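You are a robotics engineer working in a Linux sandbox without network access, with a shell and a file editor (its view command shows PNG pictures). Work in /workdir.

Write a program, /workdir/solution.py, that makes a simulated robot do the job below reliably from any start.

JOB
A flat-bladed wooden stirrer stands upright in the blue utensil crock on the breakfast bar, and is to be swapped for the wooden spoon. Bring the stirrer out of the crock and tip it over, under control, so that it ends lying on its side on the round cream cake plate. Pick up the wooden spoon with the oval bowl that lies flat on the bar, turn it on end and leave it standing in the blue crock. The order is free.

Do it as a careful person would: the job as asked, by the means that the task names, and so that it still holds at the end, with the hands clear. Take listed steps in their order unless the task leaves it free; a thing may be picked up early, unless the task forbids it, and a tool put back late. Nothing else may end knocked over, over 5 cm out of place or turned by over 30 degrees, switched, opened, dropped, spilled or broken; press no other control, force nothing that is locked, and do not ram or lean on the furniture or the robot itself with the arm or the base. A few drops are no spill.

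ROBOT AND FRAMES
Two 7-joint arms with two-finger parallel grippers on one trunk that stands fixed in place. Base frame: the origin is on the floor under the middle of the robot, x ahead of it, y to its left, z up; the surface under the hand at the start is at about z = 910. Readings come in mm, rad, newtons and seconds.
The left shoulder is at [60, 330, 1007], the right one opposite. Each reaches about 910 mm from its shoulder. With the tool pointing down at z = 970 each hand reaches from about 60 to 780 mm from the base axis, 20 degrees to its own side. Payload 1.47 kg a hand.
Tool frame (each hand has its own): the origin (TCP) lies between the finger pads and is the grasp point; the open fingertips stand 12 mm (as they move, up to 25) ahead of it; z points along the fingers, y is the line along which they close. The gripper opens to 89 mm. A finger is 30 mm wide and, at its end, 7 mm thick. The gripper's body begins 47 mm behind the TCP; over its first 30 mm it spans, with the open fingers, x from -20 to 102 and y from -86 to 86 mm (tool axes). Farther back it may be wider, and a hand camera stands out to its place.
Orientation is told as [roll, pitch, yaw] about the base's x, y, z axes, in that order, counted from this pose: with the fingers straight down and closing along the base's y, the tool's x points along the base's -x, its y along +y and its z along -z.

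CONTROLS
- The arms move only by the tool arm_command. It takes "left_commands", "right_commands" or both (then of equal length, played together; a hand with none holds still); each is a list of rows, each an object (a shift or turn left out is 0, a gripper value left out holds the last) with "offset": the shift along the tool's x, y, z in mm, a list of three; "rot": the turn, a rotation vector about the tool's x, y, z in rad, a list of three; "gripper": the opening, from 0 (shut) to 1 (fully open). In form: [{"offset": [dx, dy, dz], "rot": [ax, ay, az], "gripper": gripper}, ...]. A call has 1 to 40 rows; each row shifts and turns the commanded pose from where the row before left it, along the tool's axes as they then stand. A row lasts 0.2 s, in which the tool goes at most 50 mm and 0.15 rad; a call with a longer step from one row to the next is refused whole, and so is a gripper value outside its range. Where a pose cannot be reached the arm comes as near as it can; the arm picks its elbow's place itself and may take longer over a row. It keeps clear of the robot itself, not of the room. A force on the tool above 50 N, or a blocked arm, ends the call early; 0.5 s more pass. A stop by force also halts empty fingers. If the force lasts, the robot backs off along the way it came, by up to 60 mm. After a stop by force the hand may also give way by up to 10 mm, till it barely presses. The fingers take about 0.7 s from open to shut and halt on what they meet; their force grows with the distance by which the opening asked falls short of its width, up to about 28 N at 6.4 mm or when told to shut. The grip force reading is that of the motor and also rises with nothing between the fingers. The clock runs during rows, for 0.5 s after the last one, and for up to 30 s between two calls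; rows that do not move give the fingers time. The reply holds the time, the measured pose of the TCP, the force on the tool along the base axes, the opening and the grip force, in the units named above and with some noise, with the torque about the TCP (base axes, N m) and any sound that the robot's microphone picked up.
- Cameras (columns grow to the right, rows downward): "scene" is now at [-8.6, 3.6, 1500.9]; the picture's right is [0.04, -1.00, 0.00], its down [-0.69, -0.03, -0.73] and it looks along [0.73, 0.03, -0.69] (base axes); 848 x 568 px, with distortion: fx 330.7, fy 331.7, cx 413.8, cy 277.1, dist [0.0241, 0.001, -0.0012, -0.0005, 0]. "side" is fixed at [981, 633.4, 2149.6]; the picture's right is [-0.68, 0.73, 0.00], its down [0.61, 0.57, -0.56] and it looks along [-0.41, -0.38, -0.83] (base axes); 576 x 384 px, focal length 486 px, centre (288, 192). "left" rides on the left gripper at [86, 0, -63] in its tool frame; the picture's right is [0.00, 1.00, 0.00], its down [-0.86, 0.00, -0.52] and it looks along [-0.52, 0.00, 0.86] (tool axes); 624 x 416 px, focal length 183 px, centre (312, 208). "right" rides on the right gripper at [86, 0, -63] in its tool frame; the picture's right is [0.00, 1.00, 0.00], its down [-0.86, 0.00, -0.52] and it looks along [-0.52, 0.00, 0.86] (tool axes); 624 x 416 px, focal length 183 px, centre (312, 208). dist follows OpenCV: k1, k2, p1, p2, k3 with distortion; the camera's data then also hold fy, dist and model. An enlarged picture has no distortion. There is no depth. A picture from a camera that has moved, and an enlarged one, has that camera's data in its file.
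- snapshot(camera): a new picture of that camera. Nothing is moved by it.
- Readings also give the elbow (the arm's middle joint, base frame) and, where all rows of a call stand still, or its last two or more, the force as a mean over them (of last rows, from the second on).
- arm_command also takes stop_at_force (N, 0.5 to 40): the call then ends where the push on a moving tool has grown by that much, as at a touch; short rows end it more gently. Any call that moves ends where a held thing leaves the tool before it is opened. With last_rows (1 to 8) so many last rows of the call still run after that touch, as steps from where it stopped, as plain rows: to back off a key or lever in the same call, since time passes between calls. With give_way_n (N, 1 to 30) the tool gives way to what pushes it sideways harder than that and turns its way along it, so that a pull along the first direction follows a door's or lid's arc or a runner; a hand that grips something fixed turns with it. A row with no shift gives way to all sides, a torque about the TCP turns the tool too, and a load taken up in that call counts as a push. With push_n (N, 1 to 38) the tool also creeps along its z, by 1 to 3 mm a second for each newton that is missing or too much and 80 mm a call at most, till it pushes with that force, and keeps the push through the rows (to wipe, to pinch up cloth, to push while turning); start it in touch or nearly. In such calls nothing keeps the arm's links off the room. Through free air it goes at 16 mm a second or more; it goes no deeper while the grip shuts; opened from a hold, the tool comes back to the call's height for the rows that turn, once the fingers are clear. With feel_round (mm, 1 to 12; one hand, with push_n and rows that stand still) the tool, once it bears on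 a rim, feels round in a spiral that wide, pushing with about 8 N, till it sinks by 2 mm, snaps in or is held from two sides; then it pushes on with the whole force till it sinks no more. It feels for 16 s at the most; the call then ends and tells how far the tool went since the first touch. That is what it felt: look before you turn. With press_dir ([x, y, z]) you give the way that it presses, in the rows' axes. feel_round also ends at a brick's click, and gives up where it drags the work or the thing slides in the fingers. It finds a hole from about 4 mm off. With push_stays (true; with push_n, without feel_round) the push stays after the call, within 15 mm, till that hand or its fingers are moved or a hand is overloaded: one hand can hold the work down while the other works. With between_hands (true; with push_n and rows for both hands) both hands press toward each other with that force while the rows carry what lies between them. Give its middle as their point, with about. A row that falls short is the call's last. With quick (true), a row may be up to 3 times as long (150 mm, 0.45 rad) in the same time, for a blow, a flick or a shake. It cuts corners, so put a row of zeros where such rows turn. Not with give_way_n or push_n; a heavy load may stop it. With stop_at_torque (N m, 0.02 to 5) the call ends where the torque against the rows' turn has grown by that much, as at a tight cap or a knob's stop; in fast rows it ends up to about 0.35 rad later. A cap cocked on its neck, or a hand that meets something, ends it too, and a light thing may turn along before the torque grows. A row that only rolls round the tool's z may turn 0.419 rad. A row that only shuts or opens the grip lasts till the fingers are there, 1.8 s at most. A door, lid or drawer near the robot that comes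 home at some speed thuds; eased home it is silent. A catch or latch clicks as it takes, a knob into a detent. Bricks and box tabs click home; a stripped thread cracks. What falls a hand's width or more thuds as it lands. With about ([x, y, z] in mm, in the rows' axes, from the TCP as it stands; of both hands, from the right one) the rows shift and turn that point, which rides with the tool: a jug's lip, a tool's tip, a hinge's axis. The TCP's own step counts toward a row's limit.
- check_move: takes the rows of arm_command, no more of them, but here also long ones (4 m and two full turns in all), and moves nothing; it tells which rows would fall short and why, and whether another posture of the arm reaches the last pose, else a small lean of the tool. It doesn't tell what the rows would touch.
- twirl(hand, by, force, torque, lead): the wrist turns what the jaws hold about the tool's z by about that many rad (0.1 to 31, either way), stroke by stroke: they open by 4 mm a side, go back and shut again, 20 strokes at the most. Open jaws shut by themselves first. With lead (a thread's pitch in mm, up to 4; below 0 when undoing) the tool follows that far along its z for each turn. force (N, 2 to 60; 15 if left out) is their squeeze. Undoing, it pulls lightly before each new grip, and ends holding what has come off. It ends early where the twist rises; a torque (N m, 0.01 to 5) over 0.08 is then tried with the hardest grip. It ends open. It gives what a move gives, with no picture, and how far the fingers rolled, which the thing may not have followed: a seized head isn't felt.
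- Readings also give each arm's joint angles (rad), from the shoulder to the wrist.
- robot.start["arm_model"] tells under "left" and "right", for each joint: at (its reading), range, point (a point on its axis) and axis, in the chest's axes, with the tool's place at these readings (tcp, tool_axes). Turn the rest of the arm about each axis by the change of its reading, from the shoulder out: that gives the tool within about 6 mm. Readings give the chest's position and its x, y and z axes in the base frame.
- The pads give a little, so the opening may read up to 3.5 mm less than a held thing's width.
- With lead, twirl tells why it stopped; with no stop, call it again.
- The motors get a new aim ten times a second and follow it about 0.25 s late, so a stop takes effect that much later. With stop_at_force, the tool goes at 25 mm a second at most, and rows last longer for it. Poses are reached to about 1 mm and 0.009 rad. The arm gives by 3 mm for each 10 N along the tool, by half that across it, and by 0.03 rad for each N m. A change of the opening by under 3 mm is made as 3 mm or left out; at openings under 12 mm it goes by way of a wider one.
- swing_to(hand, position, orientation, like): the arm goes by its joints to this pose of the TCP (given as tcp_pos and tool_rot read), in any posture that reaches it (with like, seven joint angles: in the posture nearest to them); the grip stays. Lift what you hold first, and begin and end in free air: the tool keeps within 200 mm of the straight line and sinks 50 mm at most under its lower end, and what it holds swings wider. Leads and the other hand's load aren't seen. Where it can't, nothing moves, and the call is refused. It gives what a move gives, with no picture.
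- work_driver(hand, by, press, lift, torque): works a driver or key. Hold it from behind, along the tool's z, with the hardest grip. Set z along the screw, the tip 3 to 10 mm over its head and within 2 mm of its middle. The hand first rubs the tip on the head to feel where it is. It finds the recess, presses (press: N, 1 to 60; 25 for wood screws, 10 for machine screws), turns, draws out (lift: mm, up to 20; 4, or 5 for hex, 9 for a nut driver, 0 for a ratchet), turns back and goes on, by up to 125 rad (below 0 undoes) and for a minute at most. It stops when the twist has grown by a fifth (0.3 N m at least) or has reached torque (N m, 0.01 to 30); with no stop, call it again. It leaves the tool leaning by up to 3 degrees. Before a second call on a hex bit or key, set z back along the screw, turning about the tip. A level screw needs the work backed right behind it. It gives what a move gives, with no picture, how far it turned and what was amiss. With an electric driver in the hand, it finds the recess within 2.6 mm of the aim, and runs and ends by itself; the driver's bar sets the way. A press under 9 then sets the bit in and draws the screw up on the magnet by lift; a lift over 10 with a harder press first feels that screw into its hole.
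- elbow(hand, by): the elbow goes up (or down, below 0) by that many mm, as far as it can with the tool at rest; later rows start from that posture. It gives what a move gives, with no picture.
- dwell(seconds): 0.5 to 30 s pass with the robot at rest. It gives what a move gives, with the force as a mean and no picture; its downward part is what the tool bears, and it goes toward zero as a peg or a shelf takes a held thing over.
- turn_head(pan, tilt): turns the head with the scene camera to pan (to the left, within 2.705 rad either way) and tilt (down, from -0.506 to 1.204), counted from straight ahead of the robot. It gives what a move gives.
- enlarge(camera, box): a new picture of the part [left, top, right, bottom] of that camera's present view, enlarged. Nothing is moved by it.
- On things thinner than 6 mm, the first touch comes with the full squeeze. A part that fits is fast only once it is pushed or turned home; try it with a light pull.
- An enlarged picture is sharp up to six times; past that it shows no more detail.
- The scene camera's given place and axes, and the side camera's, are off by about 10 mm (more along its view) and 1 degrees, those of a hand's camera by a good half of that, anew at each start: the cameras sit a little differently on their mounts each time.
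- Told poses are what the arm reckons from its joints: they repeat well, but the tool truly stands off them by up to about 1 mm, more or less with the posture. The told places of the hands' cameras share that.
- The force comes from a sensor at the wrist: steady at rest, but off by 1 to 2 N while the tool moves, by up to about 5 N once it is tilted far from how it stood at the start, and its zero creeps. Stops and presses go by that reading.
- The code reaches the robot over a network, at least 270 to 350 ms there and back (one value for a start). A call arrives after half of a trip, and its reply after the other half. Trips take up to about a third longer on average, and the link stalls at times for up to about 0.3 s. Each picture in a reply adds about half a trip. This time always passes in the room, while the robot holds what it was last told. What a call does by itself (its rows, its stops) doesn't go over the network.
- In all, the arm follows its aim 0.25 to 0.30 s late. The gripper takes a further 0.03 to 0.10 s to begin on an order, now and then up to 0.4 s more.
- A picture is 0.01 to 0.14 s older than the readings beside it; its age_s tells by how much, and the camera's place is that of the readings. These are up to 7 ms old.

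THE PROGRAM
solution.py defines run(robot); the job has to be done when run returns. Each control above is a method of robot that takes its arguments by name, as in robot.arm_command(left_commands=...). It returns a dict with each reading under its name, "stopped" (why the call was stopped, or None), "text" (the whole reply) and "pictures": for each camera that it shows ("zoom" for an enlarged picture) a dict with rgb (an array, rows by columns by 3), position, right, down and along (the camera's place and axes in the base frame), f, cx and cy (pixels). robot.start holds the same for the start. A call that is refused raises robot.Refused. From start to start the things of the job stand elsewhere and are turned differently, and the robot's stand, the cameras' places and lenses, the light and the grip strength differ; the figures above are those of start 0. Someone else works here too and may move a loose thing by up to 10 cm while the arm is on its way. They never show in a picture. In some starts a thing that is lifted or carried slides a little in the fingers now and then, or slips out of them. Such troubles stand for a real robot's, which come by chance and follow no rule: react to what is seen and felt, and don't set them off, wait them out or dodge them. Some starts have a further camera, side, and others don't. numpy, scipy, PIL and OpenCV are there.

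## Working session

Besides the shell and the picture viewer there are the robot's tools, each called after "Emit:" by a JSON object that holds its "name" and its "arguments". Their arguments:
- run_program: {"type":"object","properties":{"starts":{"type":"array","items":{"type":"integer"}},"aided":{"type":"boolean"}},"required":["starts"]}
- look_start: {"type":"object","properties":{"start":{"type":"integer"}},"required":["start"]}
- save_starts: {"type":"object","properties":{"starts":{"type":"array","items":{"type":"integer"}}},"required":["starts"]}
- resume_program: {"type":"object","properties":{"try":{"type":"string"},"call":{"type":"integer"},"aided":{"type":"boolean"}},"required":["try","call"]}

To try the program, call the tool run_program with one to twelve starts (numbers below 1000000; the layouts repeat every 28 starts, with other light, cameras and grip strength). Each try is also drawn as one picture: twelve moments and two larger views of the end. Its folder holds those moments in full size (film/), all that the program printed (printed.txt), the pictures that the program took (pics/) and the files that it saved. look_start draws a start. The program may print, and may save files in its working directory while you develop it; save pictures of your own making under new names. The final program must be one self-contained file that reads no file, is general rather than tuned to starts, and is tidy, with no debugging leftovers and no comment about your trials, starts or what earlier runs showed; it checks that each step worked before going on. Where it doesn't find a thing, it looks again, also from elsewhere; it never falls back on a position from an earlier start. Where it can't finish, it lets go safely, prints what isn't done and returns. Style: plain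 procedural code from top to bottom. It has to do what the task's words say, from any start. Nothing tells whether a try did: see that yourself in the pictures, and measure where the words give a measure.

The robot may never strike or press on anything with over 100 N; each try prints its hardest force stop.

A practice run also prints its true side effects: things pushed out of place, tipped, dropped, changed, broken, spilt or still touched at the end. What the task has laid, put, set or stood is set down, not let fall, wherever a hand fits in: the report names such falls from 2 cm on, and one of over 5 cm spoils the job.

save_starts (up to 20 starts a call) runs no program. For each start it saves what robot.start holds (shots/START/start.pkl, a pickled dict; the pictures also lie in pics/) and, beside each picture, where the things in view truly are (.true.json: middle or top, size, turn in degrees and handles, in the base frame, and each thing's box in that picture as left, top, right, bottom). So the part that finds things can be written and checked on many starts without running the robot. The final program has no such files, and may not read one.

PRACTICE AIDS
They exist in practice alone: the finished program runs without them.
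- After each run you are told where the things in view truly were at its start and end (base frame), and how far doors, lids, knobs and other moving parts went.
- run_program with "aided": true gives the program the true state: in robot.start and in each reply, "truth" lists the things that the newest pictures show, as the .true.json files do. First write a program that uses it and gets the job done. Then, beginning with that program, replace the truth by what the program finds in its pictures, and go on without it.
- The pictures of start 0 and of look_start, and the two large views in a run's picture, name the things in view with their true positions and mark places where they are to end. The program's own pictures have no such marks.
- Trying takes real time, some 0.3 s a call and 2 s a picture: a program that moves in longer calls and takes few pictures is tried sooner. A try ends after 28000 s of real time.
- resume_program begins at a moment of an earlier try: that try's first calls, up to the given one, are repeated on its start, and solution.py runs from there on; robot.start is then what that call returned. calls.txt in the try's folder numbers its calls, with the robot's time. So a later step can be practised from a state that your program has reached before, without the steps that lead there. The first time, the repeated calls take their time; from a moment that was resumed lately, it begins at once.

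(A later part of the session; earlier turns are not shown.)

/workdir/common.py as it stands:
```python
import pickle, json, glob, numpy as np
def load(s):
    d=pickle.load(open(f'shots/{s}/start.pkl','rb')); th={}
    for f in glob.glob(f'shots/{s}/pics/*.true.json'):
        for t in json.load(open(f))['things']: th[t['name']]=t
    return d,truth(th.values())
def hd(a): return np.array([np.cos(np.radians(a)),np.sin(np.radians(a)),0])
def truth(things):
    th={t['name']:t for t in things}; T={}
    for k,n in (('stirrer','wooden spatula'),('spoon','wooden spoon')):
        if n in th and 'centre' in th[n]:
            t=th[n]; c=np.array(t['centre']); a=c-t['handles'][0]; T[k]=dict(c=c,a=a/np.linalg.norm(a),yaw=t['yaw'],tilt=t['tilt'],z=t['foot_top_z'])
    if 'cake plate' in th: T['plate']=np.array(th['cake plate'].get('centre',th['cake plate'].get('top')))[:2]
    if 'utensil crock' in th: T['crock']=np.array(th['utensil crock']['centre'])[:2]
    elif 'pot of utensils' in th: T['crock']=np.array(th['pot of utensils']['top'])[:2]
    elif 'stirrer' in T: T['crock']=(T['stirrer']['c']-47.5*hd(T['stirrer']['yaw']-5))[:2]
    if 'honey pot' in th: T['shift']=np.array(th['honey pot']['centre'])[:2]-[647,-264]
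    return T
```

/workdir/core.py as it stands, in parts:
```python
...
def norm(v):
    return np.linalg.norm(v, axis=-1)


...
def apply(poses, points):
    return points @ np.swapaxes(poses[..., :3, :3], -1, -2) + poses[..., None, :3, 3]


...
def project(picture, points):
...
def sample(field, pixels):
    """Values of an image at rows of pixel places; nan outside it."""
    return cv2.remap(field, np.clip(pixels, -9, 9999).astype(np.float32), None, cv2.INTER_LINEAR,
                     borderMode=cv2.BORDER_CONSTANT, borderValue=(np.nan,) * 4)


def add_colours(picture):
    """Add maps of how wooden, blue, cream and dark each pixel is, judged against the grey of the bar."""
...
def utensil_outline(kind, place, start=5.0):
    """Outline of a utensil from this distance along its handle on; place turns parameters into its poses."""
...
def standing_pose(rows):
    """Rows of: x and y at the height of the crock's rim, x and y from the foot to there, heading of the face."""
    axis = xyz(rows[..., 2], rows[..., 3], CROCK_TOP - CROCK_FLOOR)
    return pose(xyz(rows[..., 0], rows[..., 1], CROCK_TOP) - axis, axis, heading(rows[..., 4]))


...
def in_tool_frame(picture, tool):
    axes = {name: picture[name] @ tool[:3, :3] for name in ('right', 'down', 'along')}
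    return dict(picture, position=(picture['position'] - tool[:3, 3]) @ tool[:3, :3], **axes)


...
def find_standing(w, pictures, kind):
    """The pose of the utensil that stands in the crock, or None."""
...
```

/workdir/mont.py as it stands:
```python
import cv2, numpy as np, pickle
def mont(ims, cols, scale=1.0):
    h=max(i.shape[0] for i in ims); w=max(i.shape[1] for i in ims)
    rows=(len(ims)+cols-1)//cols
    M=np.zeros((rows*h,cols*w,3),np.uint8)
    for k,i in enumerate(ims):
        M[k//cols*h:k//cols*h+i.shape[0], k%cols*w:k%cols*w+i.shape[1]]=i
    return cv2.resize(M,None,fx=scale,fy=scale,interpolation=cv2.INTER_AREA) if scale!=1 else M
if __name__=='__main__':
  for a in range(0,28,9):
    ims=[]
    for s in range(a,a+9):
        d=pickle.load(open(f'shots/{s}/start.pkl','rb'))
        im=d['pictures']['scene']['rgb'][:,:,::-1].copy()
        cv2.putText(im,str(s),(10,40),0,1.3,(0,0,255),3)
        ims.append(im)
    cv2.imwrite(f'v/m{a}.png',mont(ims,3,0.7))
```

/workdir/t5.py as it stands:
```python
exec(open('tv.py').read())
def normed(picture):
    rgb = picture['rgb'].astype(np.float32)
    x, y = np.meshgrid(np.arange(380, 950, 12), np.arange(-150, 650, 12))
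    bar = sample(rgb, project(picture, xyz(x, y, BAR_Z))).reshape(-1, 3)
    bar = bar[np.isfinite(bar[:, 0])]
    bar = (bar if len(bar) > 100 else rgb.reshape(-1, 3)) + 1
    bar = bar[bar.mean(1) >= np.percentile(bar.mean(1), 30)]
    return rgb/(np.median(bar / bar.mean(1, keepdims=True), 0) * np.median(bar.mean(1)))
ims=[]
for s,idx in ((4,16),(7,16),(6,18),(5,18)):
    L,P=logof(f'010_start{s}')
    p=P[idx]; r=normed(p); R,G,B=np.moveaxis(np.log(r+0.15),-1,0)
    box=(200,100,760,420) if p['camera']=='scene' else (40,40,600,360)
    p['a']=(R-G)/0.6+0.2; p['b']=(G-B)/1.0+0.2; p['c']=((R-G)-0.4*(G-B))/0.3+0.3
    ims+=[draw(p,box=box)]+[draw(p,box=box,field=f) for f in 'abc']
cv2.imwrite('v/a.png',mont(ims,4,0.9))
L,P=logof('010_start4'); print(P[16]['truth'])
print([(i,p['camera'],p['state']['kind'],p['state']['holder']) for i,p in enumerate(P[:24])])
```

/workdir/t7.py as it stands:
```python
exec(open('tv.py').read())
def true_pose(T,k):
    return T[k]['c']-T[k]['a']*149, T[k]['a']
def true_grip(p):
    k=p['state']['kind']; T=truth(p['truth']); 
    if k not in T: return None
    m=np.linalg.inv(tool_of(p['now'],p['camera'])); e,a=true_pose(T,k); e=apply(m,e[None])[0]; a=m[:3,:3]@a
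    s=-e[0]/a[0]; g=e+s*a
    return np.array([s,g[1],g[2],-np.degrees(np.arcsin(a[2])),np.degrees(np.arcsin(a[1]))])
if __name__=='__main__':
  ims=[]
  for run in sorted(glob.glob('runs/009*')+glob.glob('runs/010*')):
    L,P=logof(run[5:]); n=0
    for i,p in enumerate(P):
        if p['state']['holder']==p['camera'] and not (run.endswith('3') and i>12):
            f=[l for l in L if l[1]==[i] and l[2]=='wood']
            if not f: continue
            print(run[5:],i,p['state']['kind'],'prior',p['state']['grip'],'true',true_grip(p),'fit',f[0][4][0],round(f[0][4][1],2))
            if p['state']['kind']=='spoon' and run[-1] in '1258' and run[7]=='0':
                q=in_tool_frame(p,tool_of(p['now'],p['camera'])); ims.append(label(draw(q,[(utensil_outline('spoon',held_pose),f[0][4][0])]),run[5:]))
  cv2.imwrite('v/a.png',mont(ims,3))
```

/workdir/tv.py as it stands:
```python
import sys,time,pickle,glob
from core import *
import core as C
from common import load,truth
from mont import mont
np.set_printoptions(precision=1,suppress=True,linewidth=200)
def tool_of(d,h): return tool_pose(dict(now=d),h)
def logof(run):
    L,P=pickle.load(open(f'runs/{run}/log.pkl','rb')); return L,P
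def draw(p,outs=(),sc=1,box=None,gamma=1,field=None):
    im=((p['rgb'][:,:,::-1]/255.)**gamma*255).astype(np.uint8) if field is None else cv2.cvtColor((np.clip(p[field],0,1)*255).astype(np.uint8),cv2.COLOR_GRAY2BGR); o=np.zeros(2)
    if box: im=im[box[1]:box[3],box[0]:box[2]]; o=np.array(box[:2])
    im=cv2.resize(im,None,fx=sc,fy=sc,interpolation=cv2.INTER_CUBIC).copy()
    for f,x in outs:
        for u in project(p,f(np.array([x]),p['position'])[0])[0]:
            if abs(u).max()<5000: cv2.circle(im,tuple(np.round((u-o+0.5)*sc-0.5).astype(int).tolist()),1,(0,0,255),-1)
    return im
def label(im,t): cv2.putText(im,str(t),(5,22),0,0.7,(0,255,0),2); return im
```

View /workdir/v/a.png

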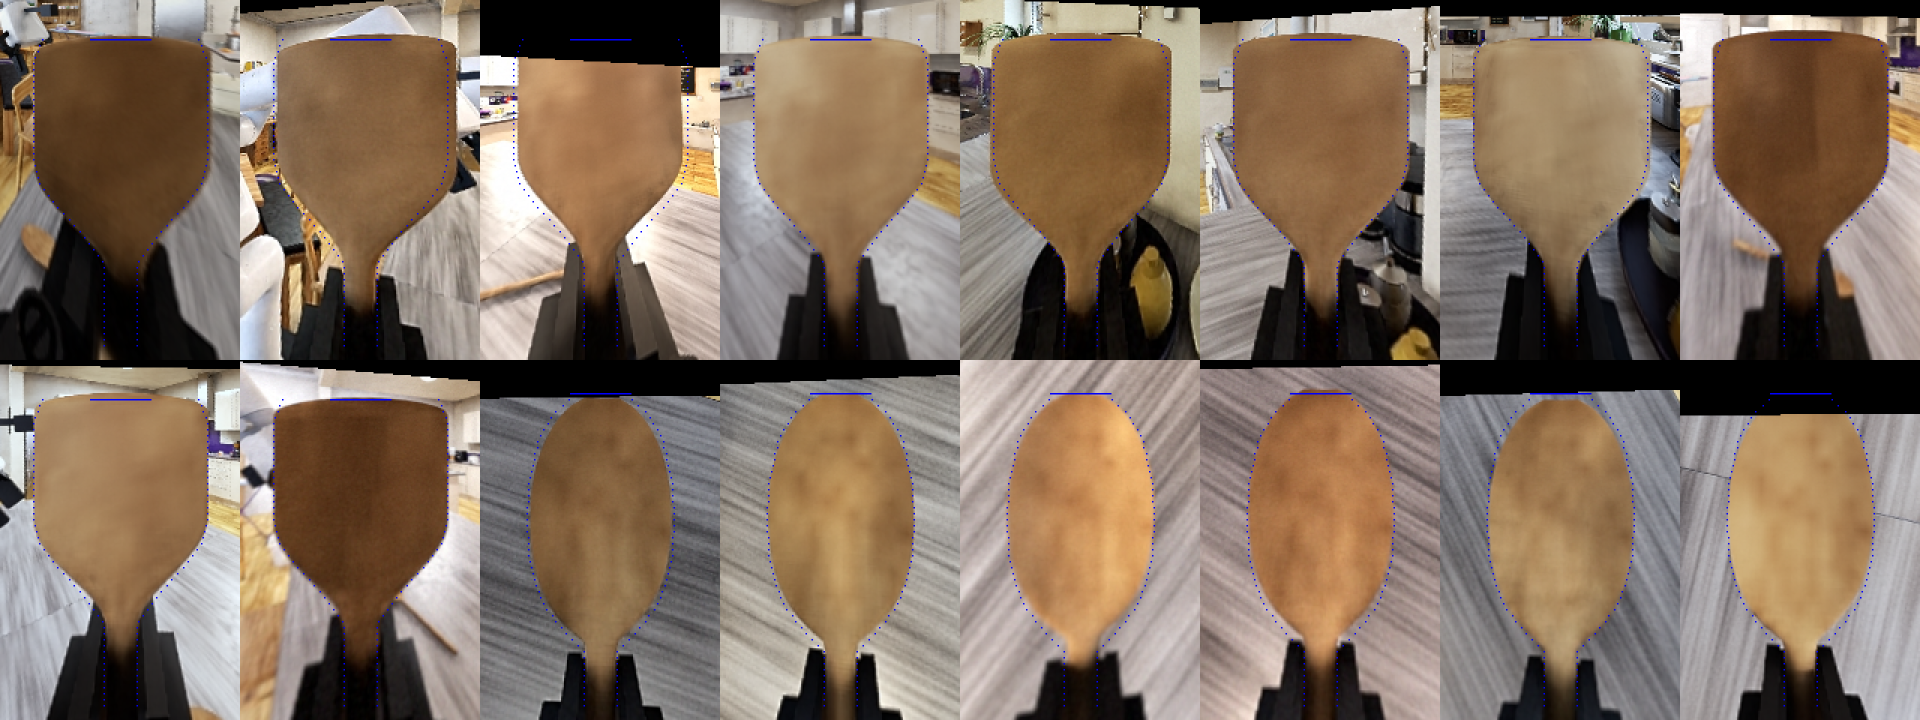

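```bash
cd /workdir && cat > t9.py <<'EOF'
exec(open('tv.py').read())
for s in range(0,14):
    d,T=load(s)
    o=[]
    for h in ('left','right'):
        q=in_tool_frame(d['pictures'][h],tool_of(d,h)); o+=[q['position'],np.round(q['along']*100),q['f'],q['cx'],q['cy'],q['rgb'].shape[:2]]
    print(s,*o)
EOF
python t9.py; grep finger runs/010_start*/printed.txt
```

```text
0 [ 85.9   0.1 -62.8] [-52.  -0.  86.] 183.3 312.0 208.0 (416, 624) [ 86.2   0.1 -63.4] [-52.   0.  85.] 183.3 312.0 208.0 (416, 624)
1 [ 86.1  -0.4 -62.9] [-52.  -0.  86.] 183.3 312.0 208.0 (416, 624) [ 86.1  -0.1 -63.3] [-52.   0.  86.] 183.3 312.0 208.0 (416, 624)
2 [ 86.   -0.3 -63.1] [-52.  -0.  86.] 183.3 312.0 208.0 (416, 624) [ 85.9   0.1 -63.4] [-52.  -0.  86.] 183.3 312.0 208.0 (416, 624)
3 [ 86.3   0.6 -62.7] [-52.  -0.  86.] 183.3 312.0 208.0 (416, 624) [ 86.2   0.  -63.3] [-52.  -0.  86.] 183.3 312.0 208.0 (416, 624)
4 [ 86.8   0.  -62.6] [-52.   0.  86.] 183.3 312.0 208.0 (416, 624) [ 86.6  -0.5 -63.6] [-52.   0.  85.] 183.3 312.0 208.0 (416, 624)
5 [ 85.9   0.6 -62.6] [-52.  -0.  86.] 183.3 312.0 208.0 (416, 624) [ 86.2   0.2 -63.1] [-52.   0.  86.] 183.3 312.0 208.0 (416, 624)
6 [ 86.   -0.3 -62.8] [-52.   0.  86.] 183.3 312.0 208.0 (416, 624) [ 86.1   0.  -63.3] [-52.   0.  86.] 183.3 312.0 208.0 (416, 624)
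7 [ 85.7  -0.2 -62.7] [-52.   0.  86.] 183.3 312.0 208.0 (416, 624) [ 86.    0.6 -63.2] [-52.   0.  86.] 183.3 312.0 208.0 (416, 624)
8 [ 86.1   0.7 -63. ] [-52.  -0.  86.] 183.3 312.0 208.0 (416, 624) [ 86.3   0.2 -63.4] [-52.   0.  86.] 183.3 312.0 208.0 (416, 624)
9 [ 85.8  -0.1 -63.1] [-52.   0.  86.] 183.3 312.0 208.0 (416, 624) [ 86.    0.4 -63.2] [-52.   0.  86.] 183.3 312.0 208.0 (416, 624)
10 [ 86.7   0.2 -62.7] [-52.   0.  86.] 183.3 312.0 208.0 (416, 624) [ 86.7  -0.  -63.2] [-52.   0.  86.] 183.3 312.0 208.0 (416, 624)
11 [ 86.   -0.2 -62.8] [-52.  -0.  86.] 183.3 312.0 208.0 (416, 624) [ 85.7  -0.2 -63.1] [-52.  -0.  86.] 183.3 312.0 208.0 (416, 624)
12 [ 86.1   0.6 -62.6] [-52.   0.  86.] 183.3 312.0 208.0 (416, 624) [ 86.4   0.2 -63.4] [-52.   0.  86.] 183.3 312.0 208.0 (416, 624)
13 [ 86.3  -0.4 -62.9] [-52.   0.  86.] 183.3 312.0 208.0 (416, 624) [ 85.3  -0.4 -62.1] [-52.   0.  86.] 183.3 312.0 208.0 (416, 624)
runs/010_start1/printed.txt:   fit dark finger_outline 2 [-12.7  -3.1   9.8] 0.43 0.3
runs/010_start1/printed.txt:   fit dark finger_outline 2 [ 2.8  5.7 -6. ] 0.52 0.2
runs/010_start2/printed.txt:   fit dark finger_outline 2 [ 1.9  1.9 -4.6] 0.47 0.2
runs/010_start2/printed.txt:   fit dark finger_outline 2 [ 8.  -2.7 -3.6] 0.3 0.2
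runs/010_start3/printed.txt:   fit dark finger_outline 2 [-6.5  4.8  3. ] 0.52 0.3
runs/010_start3/printed.txt:   fit dark finger_outline 2 [ 3.   1.9 -3.8] 0.44 0.3
runs/010_start4/printed.txt:   fit dark finger_outline 2 [-1.1 -3.9 -1.4] 0.45 0.2
runs/010_start4/printed.txt:   fit dark finger_outline 2 [-4.1 -0.9  1. ] 0.37 0.3
runs/010_start5/printed.txt:   fit dark finger_outline 2 [-2.2  2.5 -2.8] 0.47 0.2
runs/010_start5/printed.txt:   fit dark finger_outline 2 [-0.  -6.  -5.8] 0.36 0.2
runs/010_start6/printed.txt:   fit dark finger_outline 2 [-0.8 -3.1 -1. ] 0.39 0.2
runs/010_start6/printed.txt:   fit dark finger_outline 2 [ 3.5 -1.1  0.2] 0.52 0.2
runs/010_start7/printed.txt:   fit dark finger_outline 2 [-3.3  6.1  6.8] 0.45 0.2
runs/010_start7/printed.txt:   fit dark finger_outline 2 [-3.3  2.7  1. ] 0.37 0.2
runs/010_start8/printed.txt:   fit dark finger_outline 2 [-8.8 -5.   9.9] 0.57 0.3
runs/010_start8/printed.txt:   fit dark finger_outline 2 [-1.6  0.7 -2.3] 0.38 0.2
```

```bash
cd /workdir && cat > t10.py <<'EOF'
exec(open('t7.py').read().split("if __name__")[0])
exec(open('t5.py').read().split('ims=[]')[0].split('\n',1)[1])
import functools
def maps(p,mode):
    p=add_colours(dict(p)); rgb=normed(p); R,G,B=np.moveaxis(np.log(rgb+0.2),-1,0); a,b=R-G,G-B; light=np.log(rgb.mean(-1)+0.1)
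    if mode[0]=='new': p['wood']=np.clip((np.minimum(a,b)-np.maximum(0,b-0.45))/0.24,0,1)
    if mode[0]=='soft': p['wood']=np.tanh(np.maximum(0,np.minimum(a,b)-np.maximum(0,b-0.45))/0.2)
    if mode[0]=='mix': p['wood']=np.clip((np.minimum(a-0.2*b,b))/0.16,0,1)
    p['wood']=np.dstack([p['wood'],light]).astype(np.float32); C.K=mode[1]
    return p
def contrast2(picture, field, edge, core, reach):
    at = project(picture, edge)
    inward = project(picture, core) - at
    share = reach / (norm(inward)[..., None] + 1e-6)
    i,o=sample(field, at + inward * np.minimum(share, 1)), sample(field, at - inward * share)
    step=i[...,0]-o[...,0]+C.K*i[...,0]*np.minimum(abs(i[...,1]-o[...,1]),0.5)
    return np.nan_to_num(step).mean(-1)
C.contrast=contrast2
RUNS=[(r[5:],)+logof(r[5:]) for r in sorted(glob.glob('runs/009*')+glob.glob('runs/010*'))]
if __name__=='__main__':
 for mode in eval(sys.argv[1]):
  E={1:[],4:[],3:[]}; F=[]
  for run,L,P in RUNS:
    nf=0
    for l in L:
        if l[2]=='wood' and len(l[1])>=3:
            ps=[P[i] for i in l[1]]; T=truth(ps[-1]['truth']); T.update(truth(ps[0]['truth']))
            k=[k for k in ('stirrer','spoon') if k in T and T[k]['c'][2]>1000]
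            if not k:
                nf+=1
                if nf>2: continue
            crock=[x for x in L[:L.index(l) if 0 else [id(y) for y in L].index(id(l))] if x[2]=='blue' and len(x[1])>1][-1][4][0]
            got=[]; F0=C.fit
            def ff(*a,**kw): r=F0(*a,**kw); got.append(r); return r
            C.fit=ff; find_standing(dict(crock=crock),[maps(p,mode) for p in ps],k[0] if k else 'stirrer'); C.fit=F0
            row,q=got[0]
            if not k: F.append(q); continue
            m=standing_pose(row); e,a=true_pose(T,k[0]); err=apply(m,np.array([[200.,0,0]]))[0]-(e+200*a)
            E[len(ps)].append(np.r_[norm(err[:2]),np.degrees(np.arccos(min(1,m[:3,0]@a))),q*100])
            if len(sys.argv)>2: print(run,l[1],k,E[len(ps)][-1],row)
  print(mode,'false',np.round(np.sort(F)[-4:],2))
  for n in (3,4): v=np.array(E[n]); print('  ',n,len(v),'mean',v.mean(0),'max',v.max(0),'minq',np.sort(v[:,2])[:3],flush=True)
EOF
export OMP_NUM_THREADS=1
python t10.py "[('old',0),('new',0),('new',0.7),('soft',0.7)]" > o1.txt & python t10.py "[('old',0.7),('mix',0),('mix',0.7),('new',1.5)]" > o2.txt; wait; cat o1.txt o2.txt
```

```text
('old', 0) false [0.1 0.1 0.1 0.2]
   3 20 mean [ 4.8  2.7 42. ] max [12.2 15.5 56.6] minq [18.9 29.2 33.6]
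   4 21 mean [ 3.7  1.8 44.7] max [ 7.8  6.7 61.2] minq [21.1 26.3 28.7]
('new', 0) false [0.1 0.1 0.2 0.2]
   3 20 mean [ 3.7  2.4 38. ] max [ 7.8 13.  51.4] minq [18.7 26.5 26.8]
   4 21 mean [ 3.3  1.4 42.7] max [ 8.1  6.7 60.8] minq [21.6 22.7 23.4]
('new', 0.7) false [0.2 0.2 0.2 0.2]
   3 20 mean [ 3.8  2.3 48. ] max [ 7.7 12.6 66.1] minq [26.5 32.6 36.5]
   4 21 mean [ 3.3  1.2 56.4] max [ 8.3  6.  80.3] minq [31.6 34.3 34.8]
('soft', 0.7) false [0.2 0.2 0.2 0.2]
   3 20 mean [ 4.5  1.8 44.7] max [16.6  4.9 57.6] minq [30.8 31.  33.8]
   4 21 mean [ 3.3  1.3 50.7] max [ 8.   6.2 70.4] minq [29.2 30.8 32.5]
('old', 0.7) false [0.2 0.2 0.2 0.2]
   3 20 mean [ 4.8  2.6 53.8] max [13.  15.4 66.5] minq [26.7 40.5 41. ]
   4 21 mean [ 3.6  1.9 59.3] max [ 7.6  6.7 81.1] minq [30.3 36.  39.3]
('mix', 0) false [0.2 0.2 0.2 0.2]
   3 20 mean [ 4.2  2.7 38.2] max [12.4 16.9 54.7] minq [18.1 24.9 28.6]
   4 21 mean [ 3.   1.3 44. ] max [ 4.9  5.6 62.2] minq [24.3 25.  26. ]
('mix', 0.7) false [0.2 0.3 0.3 0.3]
   3 20 mean [ 4.4  2.3 49.3] max [16.1 12.4 70.6] minq [28.4 30.6 36.3]
   4 21 mean [ 3.5  1.5 58.4] max [ 9.3  5.7 82.6] minq [34.6 37.3 38. ]
('new', 1.5) false [0.2 0.3 0.3 0.3]
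   3 20 mean [ 4.2  2.4 60.7] max [11.7 12.7 83. ] minq [35.5 40.3 44.8]
   4 21 mean [ 3.4  1.3 72.3] max [  9.2   4.7 102.5] minq [43.3 47.6 47.8]
```

```bash
cd /workdir && export OMP_NUM_THREADS=1 && python t10.py "[('new',0.7)]" v; cat > t11.py <<'EOF'
exec(open('t10.py').read().split("if __name__=='__main__':\n for")[0])
ims=[]
for run,L,P in RUNS:
    if run in ('009_start9','010_start3','010_start5'):
        for l in [l for l in L if l[2]=='wood' and len(l[1])==4][-2:]:
            p=P[l[1][0]]; q=maps(p,('new',0)); q['w']=q['wood'][...,0]
            ims+=[label(draw(p,[(utensil_outline('stirrer',standing_pose,155),l[4][0])]),run),draw(q,field='w')]
cv2.imwrite('v/a.png',mont(ims,4,0.8))
EOF
python t11.py
```

```text
009_start0 [2, 3, 4] ['stirrer'] [ 2.4  1.3 55. ] [513.3 111.1  -9.2 -14.  139.1]
009_start0 [5, 5, 6, 7] ['stirrer'] [ 1.5  2.3 71.8] [513.2 109.2 -13.3  -8.7 139.4]
009_start0 [8, 8, 9, 10] ['stirrer'] [ 1.8  1.2 67.2] [512.8 110.5 -13.4 -11.8 138. ]
009_start0 [32, 33, 34] ['spoon'] [ 4.   1.  56.1] [601.9 144.5  20.7   9.4  99. ]
009_start9 [2, 3, 4] ['stirrer'] [ 2.9  1.4 36.9] [323.4 -35.4 -17.7  -8.  100.7]
009_start9 [5, 5, 6, 7] ['stirrer'] [ 4.8  1.  33.6] [322.4 -33.6 -19.6  -7.6  99.7]
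009_start9 [8, 9, 10] ['stirrer'] [ 7.8  0.6 45.4] [331.5 -40.2 -21.3  -5.9 100.4]
009_start9 [11, 11, 12, 13] ['stirrer'] [ 9.4  4.8 32.1] [324.3 -46.9  -7.2  -6.   48.8]
009_start9 [14, 14, 15, 16] ['stirrer'] [ 2.4  0.2 34.8] [323.2 -36.7 -19.7  -5.4 101.9]
009_start9 [38, 39, 40] ['spoon'] [ 3.9  4.  37.7] [420.5 -44.9  22.5 -21.1  77.9]
009_start9 [42, 43, 44] ['spoon'] [ 3.2  1.7 41. ] [422.4 -46.6  12.4  -9.5  84. ]
010_start1 [2, 3, 4] ['stirrer'] [ 2.3 12.6 26.5] [536.7 141.2  11.9  -7.6  29.6]
010_start1 [5, 5, 6, 7] ['stirrer'] [ 4.3  1.8 56.1] [542.  137.1  -7.1  15.   28.3]
010_start1 [8, 8, 9, 10] ['stirrer'] [ 4.3  2.2 51.8] [544.7 136.2 -10.2  14.5  27.1]
010_start1 [37, 38, 39] ['spoon'] [ 4.1  2.5 45.9] [537.1  38.  -43.6 -82.6  64. ]
010_start2 [2, 3, 4] ['stirrer'] [ 3.2  4.1 32.6] [521.3 166.1 -17.8   1.9  54. ]
010_start2 [5, 5, 6, 7] ['stirrer'] [ 1.6  0.6 51.1] [518.9 162.3 -14.1  11.   53.1]
010_start2 [8, 8, 9, 10] ['stirrer'] [ 1.6  0.6 56.9] [518.9 162.6 -14.5  11.   52.9]
010_start2 [36, 37, 38] ['spoon'] [ 4.8  2.6 43.2] [509.  146.5 -29.6   6.   76.5]
010_start2 [40, 41, 42] ['spoon'] [ 4.5  0.9 57.3] [508.5 145.2 -29.   10.6  83.8]
010_start2 [44, 45, 46] ['spoon'] [ 5.6  3.6 40.4] [509.5 148.  -29.1   3.1  81.3]
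010_start3 [2, 3, 4] ['stirrer'] [ 5.7  1.5 63.5] [466.9 -72.2 -19.6  -9.1 124.6]
010_start3 [5, 5, 6, 7] ['stirrer'] [ 1.9  0.2 57. ] [462.5 -72.7 -18.1 -12.5 121.7]
010_start3 [8, 8, 9, 10] ['stirrer'] [ 1.8  1.9 53.8] [464.5 -75.3 -21.4  -9.4 122.6]
010_start4 [2, 3, 4] ['stirrer'] [ 2.3  1.  59.7] [536.1  -0.3  -7.7 -20.1 159.4]
010_start4 [5, 5, 6, 7] ['stirrer'] [ 0.6  0.8 68. ] [534.7  -2.2  -9.3 -16.6 154.2]
010_start4 [8, 8, 9, 10] ['stirrer'] [ 3.8  1.8 64.7] [537.9  -4.7 -11.3 -14.8 156.4]
010_start5 [2, 3, 4] ['stirrer'] [ 2.7  1.  43. ] [547.5  30.3  -0.4 -21.6 173.7]
010_start5 [5, 5, 6, 7] ['stirrer'] [ 3.   1.3 41.7] [548.5  29.5   0.7 -21.4 179.8]
010_start5 [8, 8, 9, 10] ['stirrer'] [ 2.6  0.5 40.5] [549.7  27.9  -3.5 -19.  176.2]
010_start5 [42, 43, 44] ['spoon'] [ 3.   0.6 56.9] [603.   78.8  24.7  -3.5  97.1]
010_start6 [2, 3, 4] ['stirrer'] [ 6.2  2.7 66.1] [504.3  -1.2 -12.8   9.8  62.7]
010_start6 [5, 5, 6, 7] ['stirrer'] [ 4.4  0.9 62.2] [504.5 -10.6 -17.5   9.4  60.5]
010_start6 [8, 8, 9, 10] ['stirrer'] [ 4.   0.6 59.5] [505.8  -9.6 -18.4  10.2  56.7]
010_start7 [2, 3, 4] ['stirrer'] [ 1.8  1.  49. ] [467.3  48.9  15.2  -8.4  60. ]
010_start7 [5, 5, 6, 7] ['stirrer'] [ 4.1  0.3 59.2] [465.   54.8  16.8 -10.3  59.9]
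010_start7 [8, 8, 9, 10] ['stirrer'] [ 3.5  1.1 64.6] [466.   55.   15.5 -12.3  60.9]
010_start8 [2, 3, 4] ['stirrer'] [ 1.4  2.3 59.2] [439.3   0.1  14.9  -4.2  61. ]
010_start8 [5, 5, 6, 7] ['stirrer'] [ 5.   1.2 80.3] [437.3   6.7  17.7  -6.6  60.1]
010_start8 [8, 8, 9, 10] ['stirrer'] [ 4.4  0.6 77.6] [438.3   6.6  17.9  -8.4  63.3]
010_start8 [52, 53, 54] ['spoon'] [ 2.4  0.6 52.7] [358.4   4.2 -77.6 -62.3 192.6]
('new', 0.7) false [0.2 0.2 0.2 0.2]
   3 20 mean [ 3.7  2.3 48.4] max [ 7.8 12.6 66.1] minq [26.5 32.6 36.9]
   4 21 mean [ 3.4  1.2 56.4] max [ 9.4  4.8 80.3] minq [32.1 33.6 34.8]
```

View /workdir/v/a.png

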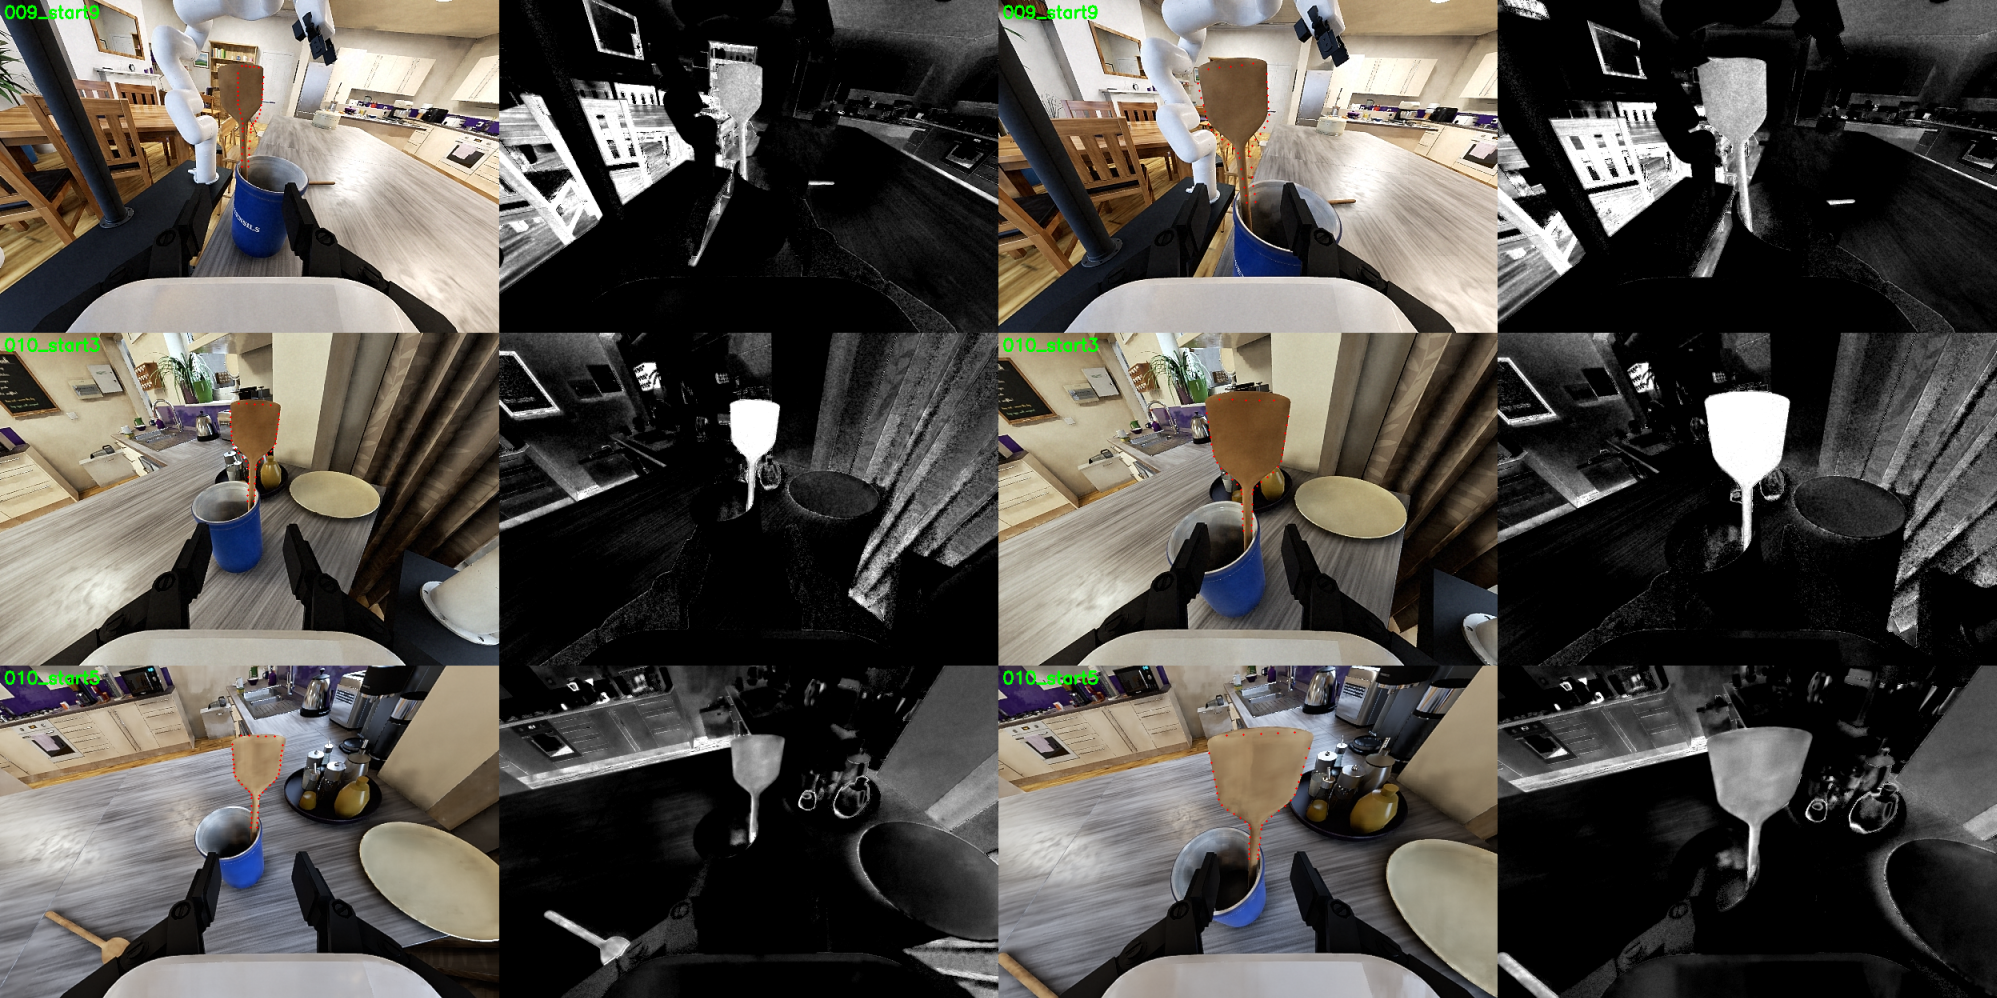

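```bash
cd /workdir && export OMP_NUM_THREADS=1 && cat > t12.py <<'EOF'
exec(open('t10.py').read().split("if __name__=='__main__':\n for")[0])
mode=('soft',0.7)
np.set_printoptions(precision=2)
for run,L,P in RUNS[int(sys.argv[1])::2]:
    nf=0
    for j,l in enumerate(L):
        if l[2]=='wood' and len(l[1])==3:
            ps=[P[i] for i in l[1]]; T=truth(ps[-1]['truth']); T.update(truth(ps[0]['truth']))
            k=[k for k in ('stirrer','spoon') if k in T and T[k]['c'][2]>1000]
            if not k:
                nf+=1
                if nf>3: continue
            crock=[x for x in L[:j] if x[2]=='blue' and len(x[1])>1][-1][4][0]
            got=[]; F0=C.fit
            def ff(*a,**kw): r=F0(*a,**kw); got.append(r); return r
            ms=[maps(p,mode) for p in ps]; kk=k[0] if k else 'stirrer'
            C.fit=ff; find_standing(dict(crock=crock),ms,kk); C.fit=F0
            row,q=got[0]; o=[]
            for K in (0.7,0):
                C.K=K; o.append(np.array([contrast2(p,cv2.GaussianBlur(p['wood'],(0,0),1),*utensil_outline(kk,standing_pose,155)(row[None],p['position']),2.3)[0] for p in ms]))
            print('T' if k else 'F',run,round(q,2),*o,round(norm(row[:2]-crock)),round(norm(row[:2]-row[2:4]-crock)))
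EOF
python t12.py 0 > o1.txt & python t12.py 1 > o2.txt; wait; sort o1.txt o2.txt
```

```text
F 009_start0 0.15 [-0.    0.44  0.  ] [-0.    0.29 -0.  ] 49 76
F 009_start9 0.12 [0.15 0.14 0.08] [0.11 0.09 0.06] 59 54
F 010_start1 0.09 [-0.    0.27  0.01] [-0.    0.18  0.  ] 40 50
F 010_start1 0.11 [0.   0.19 0.14] [0.   0.13 0.1 ] 60 30
F 010_start2 0.19 [ 0.    0.56 -0.  ] [ 0.    0.41 -0.  ] 52 47
F 010_start4 0.11 [0.   0.14 0.18] [0.   0.09 0.16] 54 77
F 010_start4 0.13 [-0.    0.33  0.07] [-0.01  0.21  0.05] 51 89
F 010_start4 0.21 [0.01 0.36 0.28] [0.01 0.25 0.24] 52 64
F 010_start5 0.07 [-0.    0.13  0.08] [-0.    0.08  0.06] 61 27
F 010_start5 0.08 [ 0.    0.24 -0.  ] [-0.    0.16 -0.  ] 49 55
F 010_start5 0.08 [0.01 0.15 0.07] [0.   0.11 0.06] 55 72
F 010_start6 0.12 [0.16 0.17 0.01] [0.13 0.11 0.01] 44 90
F 010_start6 0.13 [0.12 0.24 0.02] [0.1  0.18 0.01] 51 63
F 010_start6 0.16 [0.21 0.18 0.09] [0.16 0.11 0.06] 40 56
F 010_start7 0.13 [0.09 0.24 0.06] [0.05 0.13 0.05] 62 60
F 010_start7 0.14 [0.15 0.28 0.  ] [0.08 0.16 0.  ] 49 90
F 010_start7 0.15 [0.05 0.06 0.35] [0.04 0.02 0.2 ] 66 50
F 010_start8 0.12 [0.02 0.22 0.12] [0.01 0.12 0.08] 50 61
F 010_start8 0.15 [0.21 0.08 0.16] [0.15 0.03 0.1 ] 42 61
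F 010_start8 0.23 [0.   0.45 0.25] [0.   0.32 0.2 ] 78 77
T 009_start0 0.49 [0.52 0.52 0.44] [0.43 0.39 0.32] 47 28
T 009_start0 0.52 [0.45 0.71 0.39] [0.4  0.57 0.32] 51 31
T 009_start9 0.34 [0.42 0.   0.61] [ 0.32 -0.03  0.43] 54 35
T 009_start9 0.36 [0.39 0.42 0.28] [0.35 0.34 0.2 ] 46 24
T 009_start9 0.39 [0.33 0.11 0.73] [0.28 0.09 0.55] 49 35
T 009_start9 0.44 [0.44 0.4  0.47] [0.35 0.29 0.34] 46 24
T 010_start1 0.31 [ 0.51  0.42 -0.01] [ 0.39  0.28 -0.01] 29 11
T 010_start1 0.43 [0.4  0.53 0.36] [0.31 0.36 0.27] 52 44
T 010_start2 0.31 [0.21 0.52 0.2 ] [0.19 0.39 0.18] 53 43
T 010_start2 0.37 [0.11 0.63 0.36] [0.09 0.53 0.3 ] 51 27
T 010_start2 0.39 [0.23 0.62 0.33] [0.21 0.51 0.28] 51 24
T 010_start2 0.53 [0.38 0.65 0.56] [0.34 0.51 0.48] 49 19
T 010_start3 0.55 [0.5  0.24 0.91] [0.41 0.2  0.65] 50 28
T 010_start4 0.52 [0.48 0.35 0.72] [0.35 0.26 0.57] 50 29
T 010_start5 0.43 [0.52 0.43 0.33] [0.48 0.27 0.27] 46 26
T 010_start5 0.56 [0.51 0.65 0.5 ] [0.43 0.5  0.41] 49 26
T 010_start6 0.58 [0.77 0.19 0.77] [0.6  0.14 0.59] 52 36
T 010_start7 0.44 [0.45 0.2  0.67] [0.36 0.15 0.52] 51 37
T 010_start8 0.47 [0.31 0.54 0.56] [0.2  0.41 0.41] 51 49
T 010_start8 0.52 [0.62 0.22 0.72] [0.45 0.18 0.53] 52 39
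```

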